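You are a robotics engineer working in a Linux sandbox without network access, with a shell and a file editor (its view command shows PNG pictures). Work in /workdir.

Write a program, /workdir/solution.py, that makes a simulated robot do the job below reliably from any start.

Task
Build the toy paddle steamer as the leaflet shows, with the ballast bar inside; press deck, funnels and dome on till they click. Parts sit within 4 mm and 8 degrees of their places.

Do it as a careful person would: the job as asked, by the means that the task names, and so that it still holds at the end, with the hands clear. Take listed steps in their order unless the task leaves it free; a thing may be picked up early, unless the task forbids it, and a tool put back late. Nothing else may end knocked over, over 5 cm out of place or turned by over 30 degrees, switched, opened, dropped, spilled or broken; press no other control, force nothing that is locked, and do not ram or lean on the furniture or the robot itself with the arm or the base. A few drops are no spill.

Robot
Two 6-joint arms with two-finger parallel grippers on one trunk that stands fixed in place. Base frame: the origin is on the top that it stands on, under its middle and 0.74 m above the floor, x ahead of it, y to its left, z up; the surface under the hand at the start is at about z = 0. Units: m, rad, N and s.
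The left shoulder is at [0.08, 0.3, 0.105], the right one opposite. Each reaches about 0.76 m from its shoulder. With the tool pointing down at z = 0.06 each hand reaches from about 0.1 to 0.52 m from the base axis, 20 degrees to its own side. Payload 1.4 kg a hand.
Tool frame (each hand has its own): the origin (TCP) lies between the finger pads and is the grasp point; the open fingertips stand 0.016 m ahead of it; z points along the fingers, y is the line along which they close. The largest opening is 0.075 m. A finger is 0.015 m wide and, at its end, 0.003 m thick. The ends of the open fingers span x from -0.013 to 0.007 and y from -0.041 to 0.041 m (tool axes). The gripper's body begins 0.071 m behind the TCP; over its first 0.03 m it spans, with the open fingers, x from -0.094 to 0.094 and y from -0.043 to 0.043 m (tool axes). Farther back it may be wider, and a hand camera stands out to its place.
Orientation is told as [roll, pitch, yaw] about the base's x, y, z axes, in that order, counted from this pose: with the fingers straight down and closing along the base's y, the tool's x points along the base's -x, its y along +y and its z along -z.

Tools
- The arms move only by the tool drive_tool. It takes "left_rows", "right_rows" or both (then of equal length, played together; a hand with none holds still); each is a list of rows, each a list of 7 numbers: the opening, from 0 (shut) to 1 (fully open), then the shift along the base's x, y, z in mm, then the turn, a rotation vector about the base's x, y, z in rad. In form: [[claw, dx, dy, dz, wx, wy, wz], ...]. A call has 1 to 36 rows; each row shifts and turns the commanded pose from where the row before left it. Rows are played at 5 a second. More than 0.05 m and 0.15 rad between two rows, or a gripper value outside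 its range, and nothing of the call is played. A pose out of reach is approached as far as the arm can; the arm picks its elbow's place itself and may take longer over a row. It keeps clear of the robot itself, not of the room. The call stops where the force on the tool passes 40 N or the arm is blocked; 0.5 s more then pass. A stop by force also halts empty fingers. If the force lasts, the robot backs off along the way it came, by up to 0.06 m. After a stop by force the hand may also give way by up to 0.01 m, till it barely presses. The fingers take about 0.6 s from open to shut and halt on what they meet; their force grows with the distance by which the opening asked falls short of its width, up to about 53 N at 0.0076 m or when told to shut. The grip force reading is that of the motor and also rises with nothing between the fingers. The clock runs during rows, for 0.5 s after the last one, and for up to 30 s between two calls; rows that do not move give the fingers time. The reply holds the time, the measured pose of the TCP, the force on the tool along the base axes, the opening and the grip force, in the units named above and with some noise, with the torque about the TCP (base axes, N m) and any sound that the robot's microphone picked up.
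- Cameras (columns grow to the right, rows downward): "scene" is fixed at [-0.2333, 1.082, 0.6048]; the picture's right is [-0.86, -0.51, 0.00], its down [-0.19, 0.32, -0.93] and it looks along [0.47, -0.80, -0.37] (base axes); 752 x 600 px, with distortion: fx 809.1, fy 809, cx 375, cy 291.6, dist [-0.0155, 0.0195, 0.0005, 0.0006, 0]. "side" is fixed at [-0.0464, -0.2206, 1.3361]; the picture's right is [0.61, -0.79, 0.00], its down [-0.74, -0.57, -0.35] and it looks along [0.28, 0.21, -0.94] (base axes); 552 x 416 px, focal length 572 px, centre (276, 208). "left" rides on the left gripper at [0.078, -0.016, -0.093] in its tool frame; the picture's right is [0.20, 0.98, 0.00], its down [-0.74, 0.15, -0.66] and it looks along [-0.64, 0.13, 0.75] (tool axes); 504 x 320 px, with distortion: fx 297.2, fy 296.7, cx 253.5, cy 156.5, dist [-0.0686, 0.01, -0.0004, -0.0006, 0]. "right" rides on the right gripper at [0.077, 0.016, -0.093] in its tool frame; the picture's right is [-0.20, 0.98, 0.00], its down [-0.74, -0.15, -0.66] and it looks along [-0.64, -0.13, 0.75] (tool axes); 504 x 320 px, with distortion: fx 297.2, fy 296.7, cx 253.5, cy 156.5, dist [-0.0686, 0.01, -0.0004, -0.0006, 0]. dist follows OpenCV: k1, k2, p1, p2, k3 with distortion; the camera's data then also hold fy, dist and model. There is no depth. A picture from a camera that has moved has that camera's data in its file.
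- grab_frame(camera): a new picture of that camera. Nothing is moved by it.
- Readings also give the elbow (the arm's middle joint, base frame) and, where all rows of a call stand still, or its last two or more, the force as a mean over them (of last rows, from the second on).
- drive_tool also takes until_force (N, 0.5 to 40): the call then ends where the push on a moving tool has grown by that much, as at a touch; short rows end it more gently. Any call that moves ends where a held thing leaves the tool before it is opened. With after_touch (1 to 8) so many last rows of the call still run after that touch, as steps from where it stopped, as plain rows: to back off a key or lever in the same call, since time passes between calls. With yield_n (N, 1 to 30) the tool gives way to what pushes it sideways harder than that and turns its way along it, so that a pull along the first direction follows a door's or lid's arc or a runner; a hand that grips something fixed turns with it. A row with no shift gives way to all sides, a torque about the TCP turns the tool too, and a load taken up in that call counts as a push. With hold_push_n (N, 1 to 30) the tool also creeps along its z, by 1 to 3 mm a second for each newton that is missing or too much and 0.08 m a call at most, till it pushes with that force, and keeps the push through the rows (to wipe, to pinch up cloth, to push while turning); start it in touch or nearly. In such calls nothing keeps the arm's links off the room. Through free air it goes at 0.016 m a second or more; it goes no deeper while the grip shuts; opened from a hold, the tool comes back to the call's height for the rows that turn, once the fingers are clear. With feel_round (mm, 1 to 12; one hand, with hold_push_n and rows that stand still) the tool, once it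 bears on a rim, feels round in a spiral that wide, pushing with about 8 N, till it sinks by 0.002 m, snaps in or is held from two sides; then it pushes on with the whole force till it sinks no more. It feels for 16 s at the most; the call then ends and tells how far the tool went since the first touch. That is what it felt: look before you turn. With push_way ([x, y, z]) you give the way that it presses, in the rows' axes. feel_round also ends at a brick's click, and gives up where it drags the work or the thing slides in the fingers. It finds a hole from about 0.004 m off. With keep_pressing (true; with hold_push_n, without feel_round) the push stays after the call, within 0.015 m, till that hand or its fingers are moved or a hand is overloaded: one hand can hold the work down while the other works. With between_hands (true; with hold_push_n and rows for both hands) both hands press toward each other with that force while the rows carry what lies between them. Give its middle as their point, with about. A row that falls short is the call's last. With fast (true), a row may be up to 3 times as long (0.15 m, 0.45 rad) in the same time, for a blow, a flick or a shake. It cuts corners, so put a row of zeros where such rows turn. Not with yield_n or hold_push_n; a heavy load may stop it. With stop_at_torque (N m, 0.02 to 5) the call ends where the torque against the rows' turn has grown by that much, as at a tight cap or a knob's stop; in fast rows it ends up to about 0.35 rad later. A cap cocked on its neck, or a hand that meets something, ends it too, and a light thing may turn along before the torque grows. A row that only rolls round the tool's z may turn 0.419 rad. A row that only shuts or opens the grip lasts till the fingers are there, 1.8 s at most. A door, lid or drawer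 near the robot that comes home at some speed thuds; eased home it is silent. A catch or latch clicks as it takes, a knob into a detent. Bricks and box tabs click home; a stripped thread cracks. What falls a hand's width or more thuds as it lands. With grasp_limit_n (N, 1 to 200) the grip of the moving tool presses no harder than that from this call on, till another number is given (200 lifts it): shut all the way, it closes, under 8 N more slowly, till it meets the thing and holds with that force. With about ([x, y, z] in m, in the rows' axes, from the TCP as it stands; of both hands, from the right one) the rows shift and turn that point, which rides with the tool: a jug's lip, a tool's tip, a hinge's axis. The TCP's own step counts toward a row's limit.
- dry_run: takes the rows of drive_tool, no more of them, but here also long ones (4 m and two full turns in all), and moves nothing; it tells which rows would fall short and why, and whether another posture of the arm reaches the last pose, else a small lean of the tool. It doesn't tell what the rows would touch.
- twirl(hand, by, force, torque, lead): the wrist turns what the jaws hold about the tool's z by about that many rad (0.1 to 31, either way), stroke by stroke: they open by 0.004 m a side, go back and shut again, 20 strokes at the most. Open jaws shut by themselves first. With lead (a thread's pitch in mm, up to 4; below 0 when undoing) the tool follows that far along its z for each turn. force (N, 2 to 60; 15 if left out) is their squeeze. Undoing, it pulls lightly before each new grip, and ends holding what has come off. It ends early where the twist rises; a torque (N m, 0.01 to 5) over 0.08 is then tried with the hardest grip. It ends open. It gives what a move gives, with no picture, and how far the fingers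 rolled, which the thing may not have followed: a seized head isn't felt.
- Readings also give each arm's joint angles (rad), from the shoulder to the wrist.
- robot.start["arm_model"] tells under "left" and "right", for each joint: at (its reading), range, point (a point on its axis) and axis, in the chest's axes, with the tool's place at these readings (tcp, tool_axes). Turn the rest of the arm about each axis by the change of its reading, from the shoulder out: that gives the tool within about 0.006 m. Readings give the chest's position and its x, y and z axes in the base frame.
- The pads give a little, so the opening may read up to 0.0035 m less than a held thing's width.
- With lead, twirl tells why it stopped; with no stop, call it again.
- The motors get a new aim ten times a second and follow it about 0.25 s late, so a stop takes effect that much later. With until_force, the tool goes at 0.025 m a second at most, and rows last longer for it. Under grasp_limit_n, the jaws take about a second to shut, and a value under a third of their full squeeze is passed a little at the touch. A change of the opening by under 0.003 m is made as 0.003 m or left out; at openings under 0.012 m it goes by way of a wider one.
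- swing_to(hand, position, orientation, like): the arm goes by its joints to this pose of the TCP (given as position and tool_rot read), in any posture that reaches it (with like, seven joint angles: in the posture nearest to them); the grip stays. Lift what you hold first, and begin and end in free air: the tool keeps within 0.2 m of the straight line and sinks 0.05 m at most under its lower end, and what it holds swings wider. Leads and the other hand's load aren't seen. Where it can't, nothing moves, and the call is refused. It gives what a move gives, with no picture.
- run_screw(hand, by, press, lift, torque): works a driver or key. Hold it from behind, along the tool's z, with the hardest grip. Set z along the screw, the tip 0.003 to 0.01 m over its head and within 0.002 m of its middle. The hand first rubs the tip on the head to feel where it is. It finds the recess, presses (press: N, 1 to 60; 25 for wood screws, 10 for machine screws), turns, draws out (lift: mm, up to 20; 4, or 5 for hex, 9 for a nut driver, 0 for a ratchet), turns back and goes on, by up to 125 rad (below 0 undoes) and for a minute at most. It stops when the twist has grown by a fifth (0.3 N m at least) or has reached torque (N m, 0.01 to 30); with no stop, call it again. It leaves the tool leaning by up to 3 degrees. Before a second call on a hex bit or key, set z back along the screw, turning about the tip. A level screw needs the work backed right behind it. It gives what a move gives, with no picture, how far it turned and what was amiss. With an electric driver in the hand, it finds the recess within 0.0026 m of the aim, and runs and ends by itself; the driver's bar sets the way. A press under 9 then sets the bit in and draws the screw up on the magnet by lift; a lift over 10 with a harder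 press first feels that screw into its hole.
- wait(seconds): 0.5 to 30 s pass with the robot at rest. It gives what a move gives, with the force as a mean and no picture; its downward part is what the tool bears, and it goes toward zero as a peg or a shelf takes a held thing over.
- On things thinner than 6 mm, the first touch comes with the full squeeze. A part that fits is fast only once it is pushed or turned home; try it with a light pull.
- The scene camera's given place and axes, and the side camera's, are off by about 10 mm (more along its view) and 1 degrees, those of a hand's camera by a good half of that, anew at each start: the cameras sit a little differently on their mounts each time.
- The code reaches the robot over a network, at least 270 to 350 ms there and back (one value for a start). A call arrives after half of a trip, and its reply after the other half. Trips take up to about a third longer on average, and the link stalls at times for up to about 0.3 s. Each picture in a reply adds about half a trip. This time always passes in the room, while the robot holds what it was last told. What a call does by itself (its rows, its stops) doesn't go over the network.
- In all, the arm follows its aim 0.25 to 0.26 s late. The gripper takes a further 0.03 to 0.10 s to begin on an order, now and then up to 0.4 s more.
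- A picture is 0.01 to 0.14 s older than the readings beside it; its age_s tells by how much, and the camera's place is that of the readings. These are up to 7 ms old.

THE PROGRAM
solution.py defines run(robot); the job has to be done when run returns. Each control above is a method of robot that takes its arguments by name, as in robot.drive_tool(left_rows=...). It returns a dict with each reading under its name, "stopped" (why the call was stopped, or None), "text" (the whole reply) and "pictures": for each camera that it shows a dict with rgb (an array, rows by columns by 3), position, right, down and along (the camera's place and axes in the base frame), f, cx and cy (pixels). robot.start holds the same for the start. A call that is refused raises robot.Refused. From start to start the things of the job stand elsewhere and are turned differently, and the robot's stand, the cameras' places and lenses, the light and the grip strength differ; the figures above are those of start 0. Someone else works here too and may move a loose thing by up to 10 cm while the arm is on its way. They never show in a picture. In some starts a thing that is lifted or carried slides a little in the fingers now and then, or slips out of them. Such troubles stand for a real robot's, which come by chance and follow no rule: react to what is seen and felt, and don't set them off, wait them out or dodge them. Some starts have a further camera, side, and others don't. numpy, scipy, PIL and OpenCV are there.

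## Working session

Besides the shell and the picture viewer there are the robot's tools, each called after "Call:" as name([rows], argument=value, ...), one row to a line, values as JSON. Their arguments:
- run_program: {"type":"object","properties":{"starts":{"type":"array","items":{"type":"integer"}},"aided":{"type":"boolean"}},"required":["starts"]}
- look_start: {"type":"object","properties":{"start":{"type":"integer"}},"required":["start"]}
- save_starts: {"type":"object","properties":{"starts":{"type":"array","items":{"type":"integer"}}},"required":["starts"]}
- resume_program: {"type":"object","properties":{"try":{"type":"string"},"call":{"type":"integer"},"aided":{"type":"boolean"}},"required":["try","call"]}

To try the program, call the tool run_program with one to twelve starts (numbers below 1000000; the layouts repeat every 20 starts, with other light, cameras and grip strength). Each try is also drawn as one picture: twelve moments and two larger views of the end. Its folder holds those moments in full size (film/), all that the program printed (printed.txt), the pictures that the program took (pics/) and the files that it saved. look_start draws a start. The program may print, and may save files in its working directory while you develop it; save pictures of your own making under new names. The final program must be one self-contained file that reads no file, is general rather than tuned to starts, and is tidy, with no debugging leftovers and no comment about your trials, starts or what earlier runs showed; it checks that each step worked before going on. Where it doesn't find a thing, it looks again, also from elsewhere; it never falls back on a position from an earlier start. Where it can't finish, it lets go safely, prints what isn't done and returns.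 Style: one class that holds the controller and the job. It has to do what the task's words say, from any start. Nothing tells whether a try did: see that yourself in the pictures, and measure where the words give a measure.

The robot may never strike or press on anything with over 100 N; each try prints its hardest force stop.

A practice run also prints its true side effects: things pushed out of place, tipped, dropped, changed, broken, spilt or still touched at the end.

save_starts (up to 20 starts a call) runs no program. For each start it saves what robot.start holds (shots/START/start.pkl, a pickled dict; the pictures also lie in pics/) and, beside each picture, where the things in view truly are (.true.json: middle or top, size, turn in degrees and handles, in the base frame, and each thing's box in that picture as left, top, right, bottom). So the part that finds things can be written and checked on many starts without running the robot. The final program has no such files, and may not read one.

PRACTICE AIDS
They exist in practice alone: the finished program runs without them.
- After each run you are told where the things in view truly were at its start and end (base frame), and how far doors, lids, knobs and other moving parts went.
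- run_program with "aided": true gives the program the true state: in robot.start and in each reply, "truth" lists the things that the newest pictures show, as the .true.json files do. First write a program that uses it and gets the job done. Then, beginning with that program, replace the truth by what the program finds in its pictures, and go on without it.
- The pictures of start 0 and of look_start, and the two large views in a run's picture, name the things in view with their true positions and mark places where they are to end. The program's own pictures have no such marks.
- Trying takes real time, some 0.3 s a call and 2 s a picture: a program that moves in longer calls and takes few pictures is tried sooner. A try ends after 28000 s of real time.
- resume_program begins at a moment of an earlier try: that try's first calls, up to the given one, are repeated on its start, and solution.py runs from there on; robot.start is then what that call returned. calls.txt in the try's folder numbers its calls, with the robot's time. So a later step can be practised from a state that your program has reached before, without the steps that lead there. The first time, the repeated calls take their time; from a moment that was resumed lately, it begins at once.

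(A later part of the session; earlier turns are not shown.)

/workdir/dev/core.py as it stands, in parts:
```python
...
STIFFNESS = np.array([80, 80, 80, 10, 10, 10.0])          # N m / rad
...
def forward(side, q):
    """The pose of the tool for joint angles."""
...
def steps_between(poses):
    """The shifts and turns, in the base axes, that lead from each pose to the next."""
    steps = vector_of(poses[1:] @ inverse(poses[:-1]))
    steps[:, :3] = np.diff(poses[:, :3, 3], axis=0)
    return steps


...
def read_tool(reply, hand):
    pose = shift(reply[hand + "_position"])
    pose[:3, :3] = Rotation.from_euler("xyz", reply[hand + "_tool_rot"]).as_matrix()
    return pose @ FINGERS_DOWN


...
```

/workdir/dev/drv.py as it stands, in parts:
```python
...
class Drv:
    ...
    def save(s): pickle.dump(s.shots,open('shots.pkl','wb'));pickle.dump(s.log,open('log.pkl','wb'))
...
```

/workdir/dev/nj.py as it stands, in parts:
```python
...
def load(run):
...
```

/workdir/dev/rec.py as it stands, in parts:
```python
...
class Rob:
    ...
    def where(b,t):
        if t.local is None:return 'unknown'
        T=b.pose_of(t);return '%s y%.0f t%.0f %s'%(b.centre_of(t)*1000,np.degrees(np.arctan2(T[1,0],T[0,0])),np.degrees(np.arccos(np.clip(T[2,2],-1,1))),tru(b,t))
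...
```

```bash
cd /workdir/dev; python3 nj.py 018_start16 840 846;echo; python3 nj.py 018_start16 888 892; echo; python3 nj.py 018_start12 191 195; echo;  python3 nj.py 018_start12 284 289; echo; python3 nj.py 018_start5 256 260; echo; python3 nj.py 018_start5 541 546; echo; python3 nj.py 018_start5 683 687; echo; python3 nj.py 018_start1 1166 1173
```

```text
840 l r10 lead0 [  -2   -9   -1   -2    5    6] max [  -2  -26 -117  107    5    6] moved [   0    2  -95   93    0    0] end [  -2   13  -22   13    5    6] d 0.5 0.2 23.3
841 l r32 lead0 [  -2   13  -22   13    5    6] max [ 760 -573  365  193   48 -955] moved [ 755 -288  350  122   38 -916] end [   5   10   15  -16   10   -6] d -175.6 -284.4 27.2
843 l r7 lead0 [   5   10   15  -16   10   -6] max [   9  -37   62  -65  -20  -40] moved [   4   -5   48  -53   -3  -16] end [   5  -32   14  -12  -17  -23] d -0.6 -1.3 -10.6
844 l r4 lead0 [   5  -32   14  -12  -17  -23] max [  -1  -52   -3  -15  -21  -30] moved [  -2  -15   -2   -2   -2   -7] end [   1   10   -2    0    4    4] d 0.9 0.2 5.0
845 l r4 lead0 [   1   10   -2    0    4    4] max [  -1   -4   -3   12  -24   -3] moved [  -3   -2    1   -1   -3    0] end [   1   -2   -4   -1    5   -3] d 0.2 0.3 0.4
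846 l r4 lead0 [   1   -2   -4   -1    5   -3] max [  -2   36   -3   14  -27  -28] moved [  -1   22    1    0   -4   -8] end [  -1  -26   -4   -1    5    6] d -0.5 0.0 -6.5

888 l r23 lead0 [ -18  -14   21  -30    2  -32] max [ 107  584  148 -240 -239 1637] moved [  95  557  122 -202 -220 1624] end [  11   27   26  -38  -19   13] d 145.4 -38.9 -170.2
890 l r9 lead0 [  11   27   26  -38  -19   13] max [ -11   36   71  -97  -46   35] moved [ -21   -4   28  -28  -54   27] end [  10   40   43  -68    8    8] d 1.7 0.6 -1.1
891 l r8 lead0 [  10   40   43  -68    8    8] max [  17   42   55  -81   35  -27] moved [   0   -1    4   -5   -2   -7] end [  17   43   51  -76   36  -20] d -0.1 -0.4 -0.3
892 l r8 lead0 [  17   43   51  -76   36  -20] max [  20   46   56  -81   39   -5] moved [   0   -1    4   -6   -2    1] end [  20   47   52  -75   40   -6] d 0.3 -0.2 -0.6

191 l r15 lead0 [  -7  -23   11  -11  -10  -17] max [ -23  -32  181 -175   23  -32] moved [ -13   -6  154 -153    7  -19] end [ -10  -25   27  -22   16  -13] d -0.8 6.8 -35.6
193 l r6 lead0 [ -10  -25   27  -22   16  -13] max [   1   33   -2   17   41   29] moved [   4    4    4    1   28   16] end [  -3   29   -5   17   13   14] d -1.3 2.8 -0.2
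194 l r5 lead0 [  -3   29   -5   17   13   14] max [   1   34   -3    1   21   -2] moved [   1   -1    2   -4    5   -1] end [  -1   34   -5    5   16   -1] d 0.5 0.2 0.2
195 l r5 lead0 [  -1   34   -5    5   16   -1] max [   1   37   -3    2   21   -2] moved [   1    1   -2    1    6    1] end [  -0   36   -1    0   15   -3] d 0.2 0.5 0.3

284 l r4 lead0 [   4   -1   -6   -2    1   -0] max [   2   -2   -3  -17  -22    1] moved [  -1    0   -0   -0   -1   -1] end [   3   -2   -3   -5   -3    2] d 0.1 0.0 -0.0
285 l r4 lead0 [   3   -2   -3   -5   -3    2] max [   2   -2   -3  -17  -24    1] moved [  -0    1   -2    1   -4   -1] end [   2   -3   -0   -6   -0    2] d -0.1 -0.7 0.4
287 l r5 lead0 [   2   -3   -0   -6   -0    2] max [  18  -41    1   -2   26   21] moved [  10  -18   -0    0   15    6] end [   8  -22    1    1   12   16] d -1.1 -0.7 5.4
288 l r4 lead0 [   8  -22    1    1   12   16] max [   2   51   -3   -7   19   19] moved [  -1   34   -2    0    4    1] end [   3  -34   -0   -7   -7    1] d 1.2 0.4 -11.2
289 l r6 lead0 [   3  -34   -0   -7   -7    1] max [   2  -48   -3    5  -19    2] moved [  -2  -16    0    0   -5   -0] end [   4  -33   -3    5  -15    3] d -0.1 -0.1 5.6

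256 l r12 lead0 [   3  -19  -24   17    5   -2] max [  16  428 -634  225   22   14] moved [   8  388 -568  166    9    6] end [   8  -18   23  -18   13    7] d 73.0 -70.0 22.1
258 l r7 lead0 [   8  -18   23  -18   13    7] max [ -10   29   69  -65    2   18] moved [  -5   10   55  -55   -1   10] end [  -5   19   14  -10    3    8] d 1.7 0.6 -17.3
259 l r4 lead0 [  -5   19   14  -10    3    8] max [   2  -12   -4   19  -20  -25] moved [   1    1   -5    3   -5   -2] end [   1  -13    1   -5    6   -2] d -0.5 -1.1 0.7
260 l r4 lead0 [   1  -13    1   -5    6   -2] max [   2   35   -3   21   20   -5] moved [   3   18    2    7    3   -0] end [  -1  -30   -5   -8   -2   -5] d -1.8 0.9 -6.6

541 l r7 lead0 [  -7   17   18  -17  -23    8] max [  -9  -47   49  -52  -25   -8] moved [   0   -9   24  -27    0   -4] end [  -9  -38   25  -24  -25   -4] d -0.6 0.2 -2.6
542 l r6 lead0 [  -9  -38   25  -24  -25   -4] max [ -13  -49   43  -45  -30   -6] moved [  -5  -13   21  -20   -5    0] end [  -9  -36   23  -24  -25   -6] d 0.3 1.5 0.8
544 l r4 lead0 [  -9  -36   23  -24  -25   -6] max [   0    0   -0   18   -2   -5] moved [   2    2    1    3   -0    0] end [  -2   -2   -1  -11   -2   -5] d -1.1 -0.3 -0.8
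545 l r4 lead0 [  -2   -2   -1  -11   -2   -5] max [  -0    0   -0  -29   26   -6] moved [   1   -1    2  -11    8    1] end [  -2    1   -3    5  -10   -7] d 0.9 -0.3 -1.6
546 l r4 lead0 [  -2    1   -3    5  -10   -7] max [  -0  -50    0   18   -4   25] moved [   0  -15   -3    7    1    5] end [  -1   15    3  -11   -5  -12] d -0.8 0.4 6.3

683 r r28 lead0 [   1  -30  -25   18   -3   -2] max [ 899 -1015 1283 -1852  734  149] moved [ 894 -942 1265 -1833  727  144] end [   5    7   19  -19    7    5] d -57.8 197.3 96.4
685 r r6 lead0 [   5    7   19  -19    7    5] max [  12   -2   39  -44  -24   25] moved [   7    0   18  -12   -2   19] end [   5   -2   21  -32  -22    5] d -3.4 0.8 -5.2
686 r r6 lead0 [   5   -2   21  -32  -22    5] max [ -13   -1   28  -42  -25   -4] moved [  -8   -3    5  -10  -16   -3] end [  -5    2   23  -33  -10   -1] d 1.0 -0.1 0.5
687 r r5 lead0 [  -5    2   23  -33  -10   -1] max [   9   23   29  -41   21   -4] moved [   8   13    6   -0    8    3] end [   1   10   24  -41   13   -7] d -1.9 0.5 -6.4

1166 l r29 lead0 [  -3    6  -13  -17   18   16] max [1871  853 -189 -685 -526 -1041] moved [1869  831 -144 -664 -511 -1029] end [   2   22   22  -21  -15  -12] d -108.3 -651.5 -203.3
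1168 l r4 lead0 [   2   22   22  -21  -15  -12] max [ -10   20   26  -23  -19  -17] moved [  -2    0   18  -12   -1   -4] end [  -7   20    8  -11  -18  -14] d 0.4 2.2 -5.0
1169 l r12 lead0 [  -7   20    8  -11  -18  -14] max [  31   83  -45  -69   29   43] moved [  22   55  -13  -61   16   31] end [   9   27  -31   -8   12   12] d -5.3 -13.7 -18.7
1171 l r7 lead0 [   9   27  -31   -8   12   12] max [  -1   32   -4  -30  -61   -2] moved [  -1    9   -4  -19  -41   -3] end [   1   23    0  -11  -20    1] d -4.5 -5.3 0.2
1172 l r5 lead0 [   1   23    0  -11  -20    1] max [  -1   29   -4   19  -25  -24] moved [  -1    3    1    2   -5   -7] end [   0   26   -4   17  -19  -17] d -0.4 0.6 -1.5
1173 l r5 lead0 [   0   26   -4   17  -19  -17] max [  -1   30   -4   19   -3   -1] moved [  -2    5   -2    2    1    1] end [   1   25   -1   17   -4   -2] d 1.1 0.4 -2.0
```

```bash
cd /workdir/dev; for f in fr5 fr6 fr7 fr8; do echo "== $f"; head -c 900 $f.py; done; cat tail_fr.py; python3 -c "import mujoco" ; python3 -c "import numba"; which gcc cc
```

```text
== fr5
from fr import *
for run,lo in [('011_start26',68),('011_start23',70)]:
    A=[];Y=[];Q=[];M=[]
    for n,h,path,q0,q1,r in calls(run):
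        if lo<=n and path[-1][1]-q1[1]<0.028:
            t=[t for t in r['truth'] if t['name']=='ballast bar'][0]
            A.append(np.clip((path[-1]-q1)/FRICTION,-1,1));Y.append((np.array(t['centre'])-r[h+'_position'])*1000);Q.append(q1);M.append(q1-q0)
    A,Y,Q,M=map(np.array,(A,Y,Q,M));Q=(Q-Q.mean(0))*100;M=M*100
    print(run,len(A),'sd',Y.std(0))
    np.set_printoptions(precision=2)
    for nm,F in [('lead',A),('q',Q),('moved',M),('both',np.c_[A,Q])]:
        F=np.c_[F,np.ones(len(F))];c=np.linalg.lstsq(F,Y,rcond=None)[0];print(nm,'res',(Y-F@c).std(0));print(c.T)
== fr6
from lk import *
np.set_printoptions(precision=1,suppress=True,linewidth=200)
run=sys.argv[1];N=sorted(int(f.split('_')[-1][:-4]) for f in glob.glob(f'../runs/{run}/snap/look_*'));N=[n for n in N if n>=int(sys.argv[2])]
b=state(run,f'look_{N[-1]}');st=b.state.copy();H=b.pose_of(b.hull);arm=b.arms[b.S['hand']=='right'];print('backlash',(BACKLASH+st[arm.backlash])*1000)
for n in N:
    b,v=look(run,n);arm=v.arm
    T=inverse(v.camera)@b.pose_of(b.hull);f=match(v,b.hull.shape,T,leeway(b.hull,H,np.array([1,1,1,10,10,10])*.001),b.scene(v,b.hull))
    tool=H@inverse(f.pose)@inverse(arm.camera.local@motion(st[arm.camera.slot]))
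    q=backward(arm.side,inverse(motion(st[arm.slot]))@tool)-st[arm.offset]-st[arm.play]
    pred=motion(st[arm.slot])@forward(arm.side,arm.q+st[arm.offset]+st[arm.play])
    print(n,' '.join('%6.1f'%x for x in (q-arm.q)*1000),'| lead',' '.join('%6.1f'%x for x in (arm.com== fr7
from fr import *
run,lo,hi=sys.argv[1],int(sys.argv[2]),int(sys.argv[3]);J0=None
for n,h,path,q0,q1,r in calls(run):
    J=np.delete(r[h+'_joint angles'],2)
    if lo<=n<=hi and J0 is not None:
        print(n,'moved',' '.join('%4.0f'%x for x in (J-J0)*1000),'| lead',' '.join('%6.1f'%x for x in (path[-1]-J)*1000),'| dcmd',' '.join('%6.1f'%x for x in (path[-1]-path[0])*1000),'| p',(r[h+'_position']-forward(SIDES[h],J)[:3,3])*1000)
    J0=J
== fr8
from lk import *
np.set_printoptions(precision=1,suppress=True,linewidth=200)
b=state('011_start26','look_153');st=b.state.copy();H=b.pose_of(b.hull);arm=b.arms[0];print('offset',st[arm.offset]*1000,'play',st[arm.play]*1000,'foot',st[arm.slot]*1000,'cam',st[arm.camera.slot]*1000)
for run,n in [('011_start26',n) for n in (18,20,22,56,58,67,73,77,153)]+[('013_start26',n) for n in (67,72,78)]:
    try:b,v=look(run,n);arm=v.arm
    except FileNotFoundError:continue
    T=inverse(v.camera)@b.pose_of(b.hull);f=match(v,b.hull.shape,T,leeway(b.hull,H,np.array([1,1,1,10,10,10])*.001),b.scene(v,b.hull))
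    tool=H@inverse(f.pose)@inverse(arm.camera.local@motion(st[arm.camera.slot]))
    q=backward(arm.side,inverse(motion(st[arm.slot]))@tool)-st[arm.offset]
    pred=motion(st[arm.slot])@forward(arm.side,arm.q+st[arm.offset])
    print(n,'%.2f'%f.share,' '.join('%6.1f'%x for x in (q-arm.q)*1000),'| 

def run(robot):
    import pickle
    b = SteamerBuilder(robot)
    L = []
    def go(tag, fn, rest=0):
        rows = {}; rec = []
        for a in b.arms:
            path = [a.command] + list(fn(a))
            path += path[-1:] * rest
            poses = forward(a.side, np.array(path)); poses[:, :3, 3] = poses[:, :3, 3].round(4)
            rows[a.hand + '_rows'] = [[1.0, *(s[:3] * 1000).tolist(), *s[3:].tolist()] for s in steps_between(poses)]
            a.command = path[-1]; rec.append([np.array(path), a.q])
        r = robot.drive_tool(**rows); b.read(r)
        L.append((tag, [x + [a.q, a.force, np.array(r[a.hand + '_moment'])] for x, a in zip(rec, b.arms)]))
    q0 = np.array([0.1, 0.45, 1.35, 1.3, 1.57, 0.3]); E = np.eye(6)
    for a in b.arms:
        b.drive(a, [q0])
    for j in (0, 2, 3, 4):
        go(('relax',), lambda a: [a.q])
        for s in (1, -1):
            go(('pre', j, s), lambda a: [a.q, a.q + s * E[j] * FRICTION * 0.5])
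            for i in range(16):
                go(('ramp', j, s), lambda a: [a.command + s * E[j] * 0.002])
    for j in (0, 3, 4):
        for n in (1, 2):
            go(('relax',), lambda a: [a.q])
            for h in np.linspace(1.0, 3.0 if n == 1 else 2.4, 11):
                for s in (1, -1):
                    go(('pulse', j, n, s, h), lambda a: [a.q] + [a.q + s * h * E[j] * FRICTION] * n + [a.q])
    pickle.dump(L, open('fr.pkl', 'wb'))Traceback (most recent call last):
  File "<string>", line 1, in <module>
    import numba
ModuleNotFoundError: No module named 'numba'
which: no gcc in (/usr/local/sbin:/usr/local/bin:/usr/sbin:/usr/bin:/sbin:/bin)
which: no cc in (/usr/local/sbin:/usr/local/bin:/usr/sbin:/usr/bin:/sbin:/bin)
```

```bash
cd /workdir/dev; cat > n1.py <<'EOF'
from nj import *
import matplotlib
EOF
python3 n1.py; cat > n1.py <<'EOF'
from nj import *
from PIL import Image,ImageDraw
runs=['018_start%d'%s for s in (1,3,5,12,16)]
W,H=330,300
im=Image.new('RGB',(W*5,H*6),'white');d=ImageDraw.Draw(im)
for i,run in enumerate(runs):
    D=[c for c in load(run) if c['h']=='left']
    for j in range(6):
        ox,oy=i*W+W/2,j*H+H/2;sx,sy=2.4,4
        for g in range(-60,61,10):d.line([ox+g*sx,oy-140,ox+g*sx,oy+140],fill=(225,225,225) if g else (0,0,0))
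        for g in range(-30,31,10):d.line([ox-150,oy-g*sy,ox+150,oy-g*sy],fill=(225,225,225) if g else (0,0,0))
        d.text((i*W+5,j*H+5),run+' j%d'%(j+1),fill='black')
        for c in D:
            C=c['C'];L=(C-c['q0'])[:,j]*1000;m=(c['q1']-c['q0'])[j]*1000
            pulse=len(C)==5 and np.abs(C[1]-C[4]).max()<0.001 and np.abs(C[2]-C[3]).max()<0.001
            if pulse:x=L[2];col='red'
            elif len(C)<12 and np.abs(C[-1]-C[-3]).max()<0.001:x=L[-1];col='blue'
            else:continue
            if abs(x)<65 and abs(m)<35:d.ellipse([ox+x*sx-1.5,oy-m*sy-1.5,ox+x*sx+1.5,oy-m*sy+1.5],fill=col)
im.save('../v/a.png')
EOF
python3 n1.py
```

```text
Traceback (most recent call last):
  File "/workdir/dev/n1.py", line 2, in <module>
    import matplotlib
ModuleNotFoundError: No module named 'matplotlib'
Traceback (most recent call last):
  File "/workdir/dev/n1.py", line 17, in <module>
    elif len(C)<12 and np.abs(C[-1]-C[-3]).max()<0.001:x=L[-1];col='blue'
                                    ~^^^^
IndexError: index -3 is out of bounds for axis 0 with size 2
```

View /workdir/v/a.png

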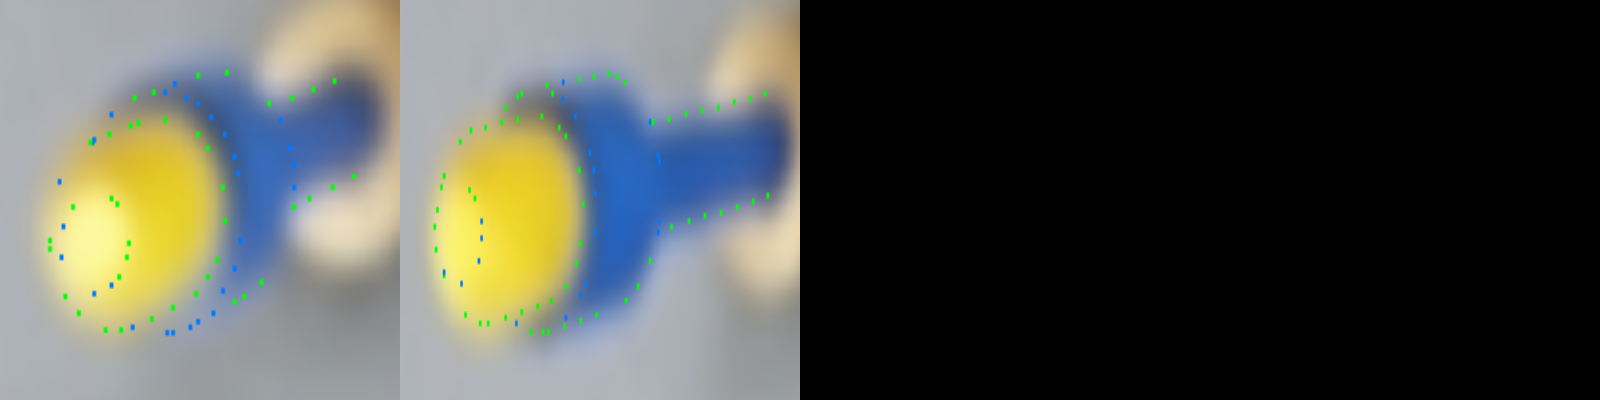

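```bash
cd /workdir/dev; sed -i 's/elif len(C)<12 and/elif 4<len(C)<12 and/' n1.py; python3 n1.py
```

```text
(no output)
```

View /workdir/v/a.png

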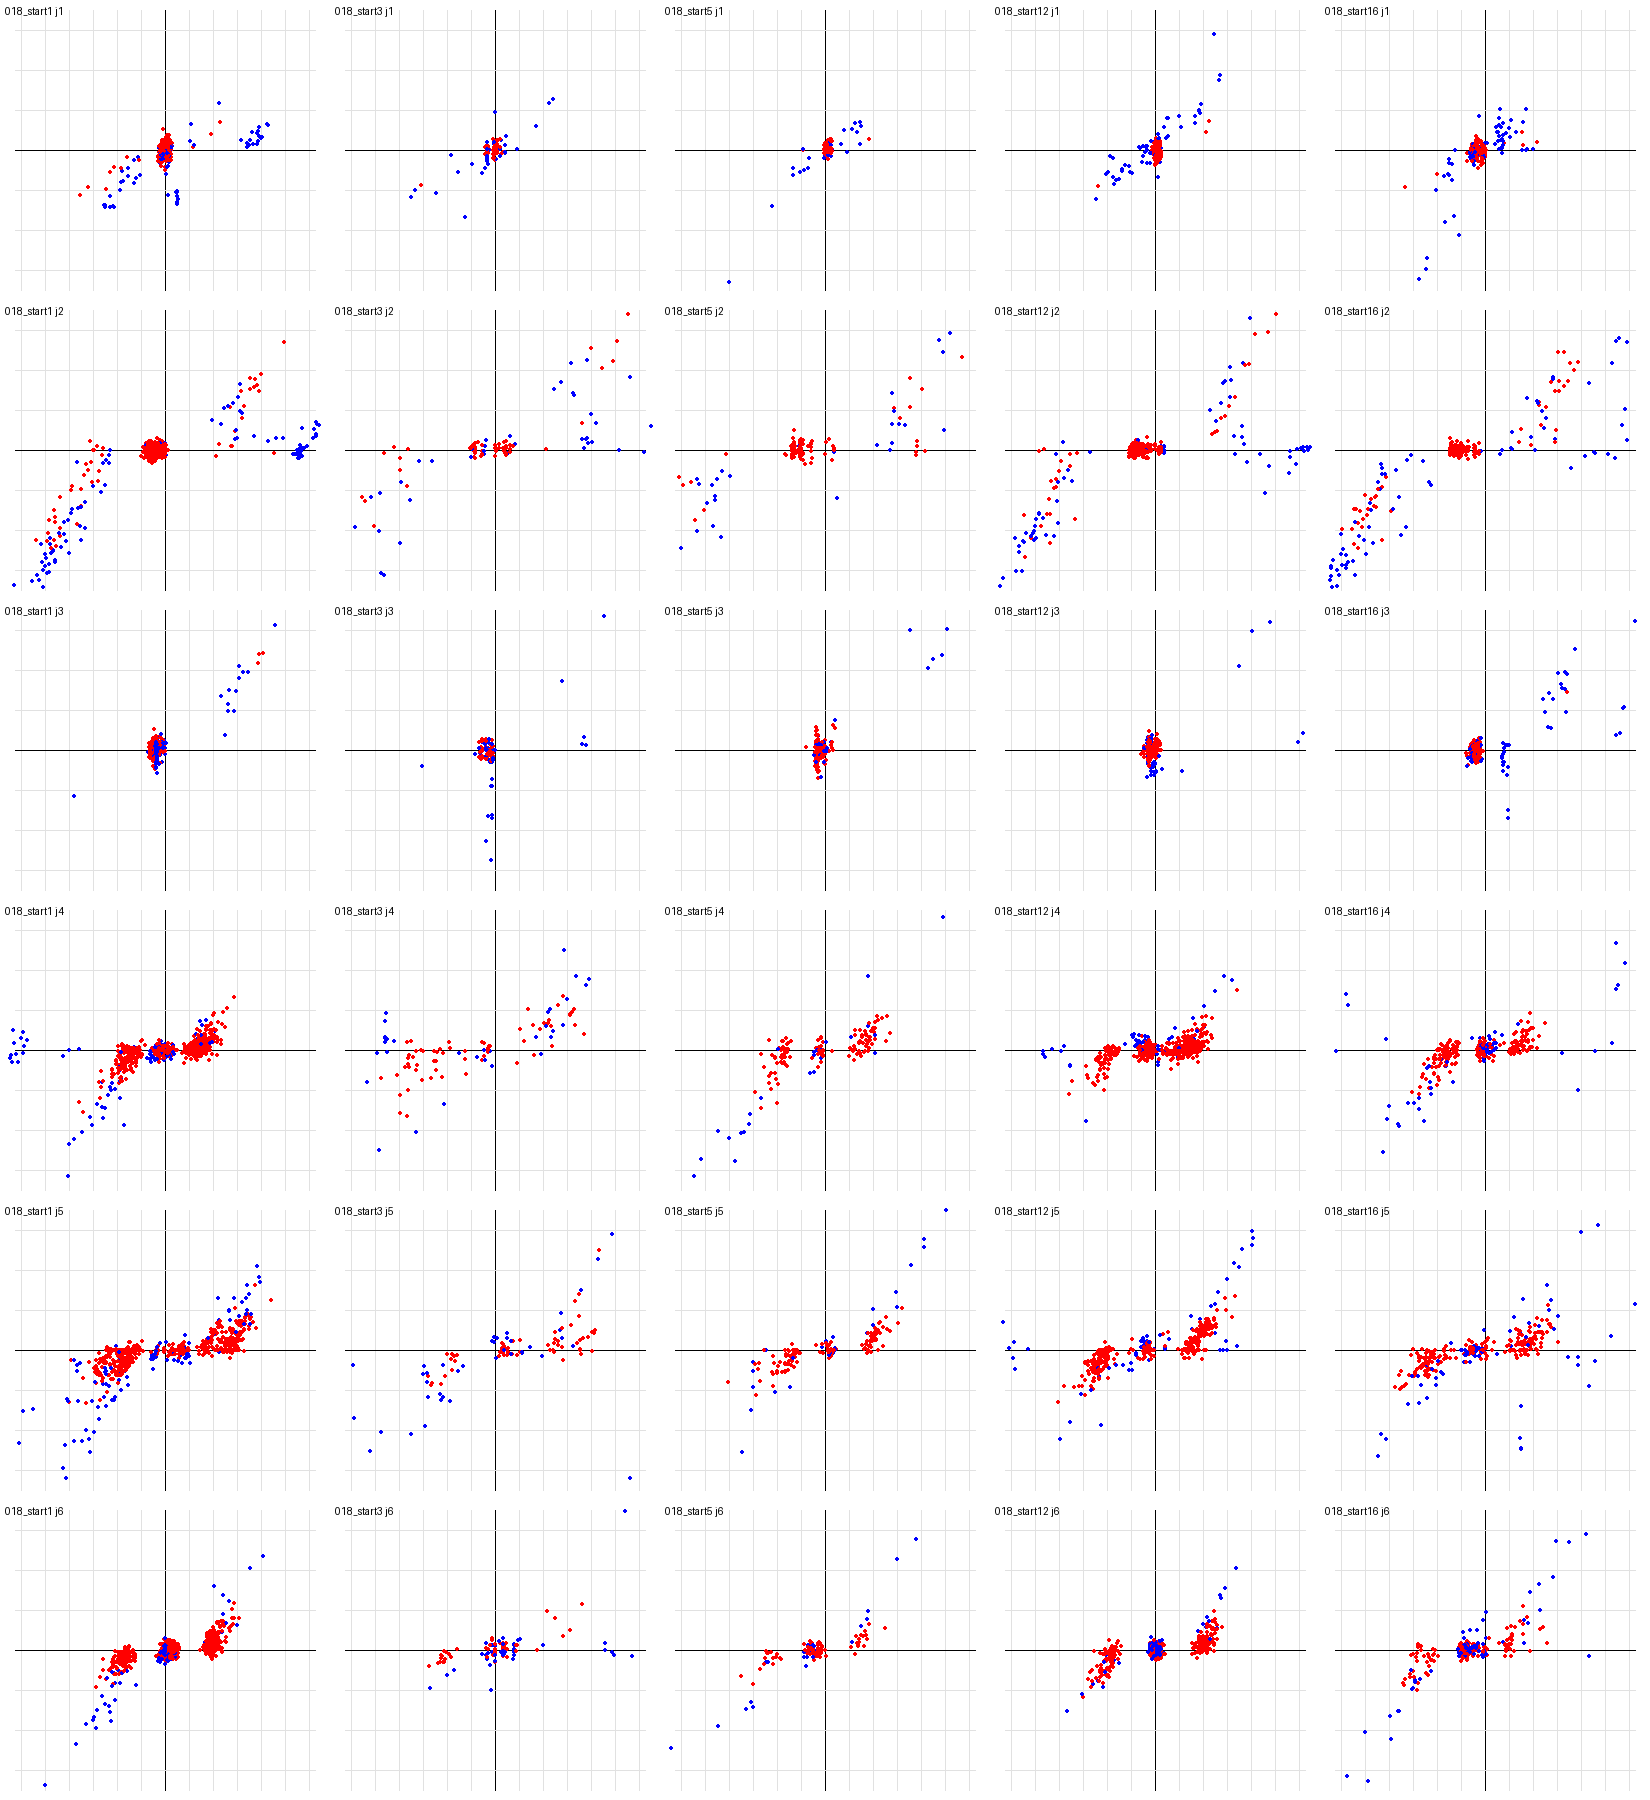

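```bash
cd /workdir/dev; cat > n2.py <<'EOF'
from nj import *
np.set_printoptions(precision=2)
for s in (1,5,12,16):
    D=[c for c in load('018_start%d'%s) if c['h']=='left'];A=[];B=[];E=[];P=[]
    for a,c in zip(D,D[1:]):
        C=c['C'];pulse=len(C)==5 and np.abs(C[1]-C[4]).max()<0.001 and np.abs(C[2]-C[3]).max()<0.001
        J=lambda c:np.delete(c['r']['left_joint angles'],2)
        if pulse:
            idle=np.abs(C[2]-C[1])<0.001
            A.append(np.where(idle,c['q1']-c['q0'],np.nan));B.append(np.where(idle,J(c)-J(a),np.nan));E.append(J(c)-c['q1']);P.append(steps_between(np.array([forward(1,J(c)),read_tool(c['r'],'left')]))[0])
    print(s,'ik',np.nanstd(A,0)*1000,'joint',np.nanstd(B,0)*1000,'\n  diff',np.mean(E,0)*1000,np.std(E,0)*1000,'\n  pose',np.mean(P,0)*1000,np.std(P,0)*1000)
print(c['r']['left_joint angles'],c['r']['left_position'],c['r']['left_tool_rot'],c['r']['left_elbow'])
EOF
python3 n2.py
```

```text
1 ik [1.28 0.91 1.06 0.87 0.64 1.  ] joint [1.46 0.46 0.55 0.8  0.78 0.55] 
  diff [ 0.17  0.02  0.28 -0.09 -0.04  0.19] [0.83 0.92 1.06 0.96 0.85 1.01] 
  pose [ 0.09 -0.01  0.08 -0.11 -0.14 -0.02] [0.24 0.22 0.24 0.98 1.04 1.02]
5 ik [0.95 1.44 2.4  1.79 0.99 0.86] joint [1.23 0.81 0.88 0.6  0.72 0.5 ] 
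  diff [-0.25  0.18  0.53 -0.38 -0.09 -0.15] [0.75 1.01 1.83 1.49 0.82 0.96] 
  pose [-0.04 -0.1   0.19 -0.16 -0.16 -0.1 ] [0.25 0.27 0.31 0.91 0.95 1.07]
12 ik [1.13 0.87 1.22 1.19 1.14 0.98] joint [1.21 0.6  0.58 1.19 0.98 0.61] 
  diff [-0.05 -0.06  0.21 -0.14 -0.05 -0.16] [0.74 0.92 1.08 1.14 0.84 1.03] 
  pose [ 0.02 -0.02  0.03  0.03 -0.01  0.12] [0.23 0.22 0.28 0.9  1.   1.04]
16 ik [1.26 0.89 1.22 1.42 1.27 0.97] joint [1.42 0.73 0.43 1.05 0.6  0.62] 
  diff [-0.2  -0.02  0.18 -0.25 -0.13 -0.44] [0.75 0.9  1.05 1.01 0.87 0.99] 
  pose [-0.04 -0.05  0.04  0.08  0.09  0.24] [0.25 0.23 0.23 0.92 1.04 1.1 ]
[-0.592, -0.195, 0.0, 1.485, 1.388, 1.593, 0.01] [0.2707, 0.4453, 0.255] [0.018, -0.464, 0.604] [0.0341, 0.2829, 0.364]
```

```bash
cd /workdir/dev; cat > n3.py <<'EOF'
from nj import *
run,lo,hi=sys.argv[1],int(sys.argv[2]),int(sys.argv[3]);J0=None
calls=pickle.load(open(f'/workdir/runs/{run}/calls.pkl','rb'));D={c['n']:c for c in load(run)}
for n,name,kw,r in calls:
    if lo<=n<=hi:
        if 'left_joint angles' not in r: print(n,name,list(r));continue
        J=np.delete(r['left_joint angles'],2)
        if J0 is None:J0=J;P0=np.array(r['left_position']);E0=np.array(r['left_elbow']);R0=np.array(r['right_joint angles'])
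        f=lambda v,fm='%4.0f':' '.join(fm%x for x in v*1000)
        print(n,name[:4],f(J-J0),'| cmd',f(D[n]['C'][-1]-J0,'%5.1f') if n in D else '','| p',f(r['left_position']-P0,'%5.1f'),'| e',f(r['left_elbow']-E0,'%4.1f'),'| R',f(r['right_joint angles']-R0,'%2.0f'))
EOF
python3 n3.py 018_start12 268 286; python3 n3.py 018_start16 100 125
```

```text
268 driv    0    0    0    0    0    0 | cmd   1.7  39.4  -3.6   2.9   7.2   4.5 | p   0.0   0.0   0.0 | e  0.0  0.0  0.0 | R  0  0  0  0  0  0  0
269 driv    0    3    0   -9   -5    0 | cmd   1.7  31.1  29.6 -32.6   7.2   4.5 | p   1.0  -1.7  -0.7 | e  0.9  0.0  0.0 | R  0  0  0  0  0  0  0
270 driv   -2    7    0  -13  -10   -2 | cmd   0.9  50.2  -2.2 -10.3  -8.1   1.1 | p   1.2  -2.7  -1.2 | e  1.1 -1.1 -1.2 | R  0  0  0  0  0  0  0
271 driv    0   12   -7   -7  -15   -4 | cmd   0.2  62.7  -3.3 -13.1 -14.4  -1.1 | p   0.9  -3.9  -1.3 | e  3.1 -2.0 -1.0 | R  0  0  0  0  0  0  0
272 grab_frame ['stopped', 'taken', 'truth']
273 driv   -2  -25  -12   10    7   -2 | cmd   0.0 -53.4  -7.7  21.0  19.4  -2.7 | p   2.0   1.1  11.0 | e -4.8  4.0  0.9 | R  0  0  0  0  0  0  0
274 grab_frame ['stopped', 'taken', 'truth']
275 driv   16  -32  -16   19   47   10 | cmd  24.8 -63.1 -14.0  26.7  59.6  23.4 | p   0.3   2.0  11.0 | e -7.0  4.1  1.9 | R  0  0  0  0  0  0  0
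276 driv   14  -30  -14   17   46    5 | cmd  18.4 -32.1 -17.4  15.4  44.3  10.7 | p   0.6   2.3  10.2 | e -7.0  4.1  1.9 | R  0  0  0  0  0  0  0
277 driv   12  -30  -14   17   42    5 | cmd  15.7 -30.5 -15.6  12.6  41.4   5.0 | p   0.6   2.3  10.3 | e -7.0  4.1  1.9 | R  0  0  0 -2  0  0  0
278 driv   12  -30  -12   17   37    3 | cmd  14.5 -30.2 -15.5  13.0  37.8   6.0 | p   0.1   1.9  10.6 | e -7.0  4.1  1.9 | R  0  0  0 -2  0  0  0
279 grab_frame ['stopped', 'taken', 'truth']
280 driv   19  -37  -16   19   49    8 | cmd  29.1 -64.0 -13.3  22.4  62.2  22.7 | p  -0.1   1.3  12.9 | e -8.0  5.0  2.1 | R  0  0  0 -2  0  0  0
281 driv   17   -9  -14   15   44    7 | cmd  21.4 -36.1 -17.7  12.9  45.1   9.6 | p  -0.3   0.8   3.2 | e -3.0 -0.1  0.1 | R  0  0  0 -2  0  0  0
282 driv   17  -27  -16   19   51    3 | cmd  19.7 -57.9 -16.9  23.1  56.7  -8.1 | p   0.0   2.1   9.3 | e -6.0  3.0  1.0 | R  0  0  0 -2  0  0  0
283 driv   16  -27  -14   17   44    3 | cmd  20.1 -28.4 -18.4  13.9  46.4   4.3 | p  -0.1   1.8   8.9 | e -6.0  3.0  1.0 | R  0  0  0 -2  0  0  0
284 driv   16  -27  -14   17   44    3 | cmd  18.8 -28.9 -14.9  10.9  41.3   5.8 | p   0.0   1.8   8.9 | e -6.0  3.0  1.0 | R  0  0  0 -2  0  0  0
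285 driv   16  -27  -14   15   39    3 | cmd  18.1 -28.7 -14.7  10.1  39.5   5.1 | p  -0.1   1.1   9.3 | e -6.0  3.0  1.0 | R  0  0  0 -2  0  0  0
286 grab_frame ['stopped', 'taken', 'truth']
100 driv    0    0    0    0    0    0 | cmd   6.5  20.9  -0.1 -15.3 -11.9  -1.3 | p   0.0   0.0   0.0 | e  0.0  0.0  0.0 | R  0  0  0  0  0  0  0
101 grab_frame ['stopped', 'taken', 'truth']
102 driv   10   -2   26  -49   28   18 | cmd  17.2  -1.9  37.4 -67.5  40.0  28.3 | p   3.5  -0.8  -5.7 | e -1.1  0.2  0.0 | R  0  0  0  0  0  0  0
103 driv    8   -2   26  -60   26   18 | cmd  10.1  -3.4  21.2 -50.5  28.0  17.1 | p   5.7  -2.1  -5.7 | e -1.1  0.2  0.0 | R  0  0  0  0  0  0  0
104 driv    8   -2   26  -56   24   16 | cmd   8.1  -3.7  21.5 -60.0  24.8  15.0 | p   4.9  -1.7  -5.7 | e -1.1  0.2  0.0 | R  0  0  0  0  0  0  0
105 driv    7   -2   26  -56   23   14 | cmd   7.4  -4.6  22.5 -57.1  22.6  13.2 | p   4.9  -1.8  -5.8 | e -1.1  0.2  0.0 | R  0  0  0  0  0  0  0
106 grab_frame ['stopped', 'taken', 'truth']
107 driv   14   -4   37  -68   38   26 | cmd  18.2 -26.2  48.8 -81.9  48.5  32.3 | p   4.3  -1.5  -7.8 | e -1.3 -0.7  0.3 | R  0  0  0  0  0  0  0
108 driv   14   -2   37  -67   40   25 | cmd  13.3  -7.7  33.0 -68.7  36.3  23.5 | p   4.1  -1.0  -8.1 | e -1.3 -0.7  0.3 | R  0  0  0  0  0  0  0
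109 driv   12   -2   37  -67   40   25 | cmd  12.6  -6.5  32.9 -67.2  38.2  20.1 | p   4.4  -0.5  -8.1 | e -1.3 -0.7  0.3 | R  0  0  0  0  0  0  0
110 driv   12   -2   37  -70   40   23 | cmd  11.6  -5.4  31.6 -66.9  40.6  19.8 | p   5.0  -0.7  -8.0 | e -1.3 -0.7  0.3 | R  0  0  0  0  0  0  0
111 grab_frame ['stopped', 'taken', 'truth']
112 driv   12   -2   37  -63   40   21 | cmd  10.1  -5.3  31.0 -68.7  37.9  18.2 | p   3.6   0.3  -7.9 | e -1.3 -0.7  0.3 | R  0  0  0  0  0  0  0
113 driv   10   -2   37  -68   40   21 | cmd  10.9  -6.4  31.9 -63.5  40.0  15.8 | p   5.1  -0.2  -8.1 | e -1.0  0.1  0.3 | R  0  0  0  0  0  0  0
114 driv   10   -2   37  -68   35   21 | cmd   9.4  -6.4  32.8 -70.4  39.6  17.3 | p   4.9  -0.5  -8.2 | e -1.0  0.1  0.3 | R  0  0  0  0  0  0  0
115 driv   12   -2   37  -67   35   21 | cmd   8.2  -5.0  31.2 -68.7  35.2  16.0 | p   4.1  -0.6  -8.2 | e -1.1 -0.9  0.4 | R  0  0  0  0  0  0  0
116 driv   12   -2   37  -67   37   21 | cmd  10.3  -5.7  32.0 -67.2  35.6  15.8 | p   4.4  -0.3  -8.1 | e -1.1 -0.9  0.4 | R  0  0  0  0  0  0  0
117 grab_frame ['stopped', 'taken', 'truth']
118 driv   12   -2   37  -68   37   21 | cmd   8.3  -5.7  30.8 -66.8  35.0  16.0 | p   4.5  -0.8  -8.1 | e -1.1 -0.9  0.4 | R  0  0  0  0  0  0  0
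119 driv   14   -2   37  -68   42   21 | cmd  10.4  -6.7  33.1 -69.9  36.8  16.3 | p   4.7  -0.7  -8.0 | e -1.1 -0.9  0.4 | R  0  0  0  0  0  0  0
120 driv   14   -2   37  -68   45   21 | cmd  12.2  -5.5  31.5 -69.0  41.2  18.0 | p   5.0  -0.3  -7.9 | e -1.1 -0.9  0.4 | R  0  0  0  0  0  0  0
121 grab_frame ['stopped', 'taken', 'truth']
122 driv   10   -2   37  -67   38   21 | cmd  11.0  -5.2  30.8 -68.1  42.7  16.2 | p   5.2   0.2  -8.0 | e -1.1  0.1  0.2 | R  0  0  0  0  0  0  0
123 driv    8   -2   37  -67   35   21 | cmd   7.6  -5.5  31.2 -67.7  38.2  15.4 | p   4.9  -0.3  -8.1 | e -1.1  0.1  0.2 | R  0  0  0  0  0  0  0
124 driv    8   -2   37  -63   33   21 | cmd   7.6  -5.3  31.1 -67.5  33.8  15.4 | p   3.6   0.1  -8.2 | e -1.1  0.1  0.2 | R  0  0  0  0  0  0  0
125 driv   12   -2   37  -67   33   18 | cmd   7.7  -5.9  32.0 -64.6  31.7  16.9 | p   4.2  -0.9  -8.1 | e -1.1  0.1  0.2 | R  0  0  0  0  0  0  0
```

```bash
cd /workdir/dev; cat > n4.py <<'EOF'
from nj import *
from PIL import Image,ImageDraw
runs=['018_start%d'%s for s in (1,5,12,16)]
W,H=420,200
im=Image.new('RGB',(W*4,H*6),'white');d=ImageDraw.Draw(im)
for i,run in enumerate(runs):
    D=[c for c in load(run) if c['h']=='left']
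    for j in range(6):
        ox,oy=i*W+5,j*H+H/2;sx,sy=400/D[-1]['n'],2.2
        for g in range(-40,41,10):d.line([ox,oy-g*sy,ox+400,oy-g*sy],fill=(225,225,225) if g else (0,0,0))
        d.text((i*W+5,j*H+2),run+' j%d'%(j+1),fill='black')
        for c in D:
            # motor torque from the reported wrench
            q=c['q1'];T=forward(1,q+1e-5*np.eye(7,6,-1));S=np.array([steps_between(np.array([T[0],t]))[0] for t in T[1:]])/1e-5
            tau=-S@np.r_[c['r']['left_force'],c['r']['left_moment']]/STIFFNESS*1000
            lead=(c['C'][-1]-q)*1000
            x=ox+c['n']*sx
            y=oy-(lead[j]-tau[j])*sy
            d.ellipse([x-1,y-1,x+1,y+1],fill='red' if abs(lead[j])<8 else 'blue' if lead[j]>0 else 'green')
im.save('../v/a.png')
EOF
python3 n4.py; python3 - <<'EOF'
import pickle
C=pickle.load(open('/workdir/runs/018_start16/calls.pkl','rb'))
import numpy as np
np.set_printoptions(precision=5,suppress=True,linewidth=200)
print(np.array(C[124][2]['left_rows']))
S=pickle.load(open('/workdir/runs/018_start16/snap/look_121.pkl','rb'));print({k:v for k,v in S['pic'].items() if k!='rgb'})
EOF
grep -n "^ *125" /workdir/runs/018_start16/calls.txt | cut -c1-600
```

```text
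[[ 0.      -1.1      0.2     -0.1     -0.       0.00413  0.00115]
 [ 0.       4.5     -2.3      0.2     -0.00891 -0.01829 -0.01717]
 [ 0.       0.       0.       0.      -0.      -0.       0.     ]
 [ 0.      -4.5      2.3     -0.2      0.00891  0.01829  0.01717]]
{'position': array([0.3196, 0.2293, 0.1269]), 'right': array([ 0.9685,  0.2493, -0.0008]), 'down': array([ 0.1608, -0.6223,  0.7661]), 'along': array([ 0.1905, -0.7421, -0.6427]), 'f': 297.2, 'cx': 253.5, 'cy': 156.5, 'fy': 296.7, 'dist': array([-0.0686,  0.01  , -0.0004, -0.0006,  0.    ]), 'model': 'radial', 'age_s': 0.134}
125:125 344.1 s drive_tool
```

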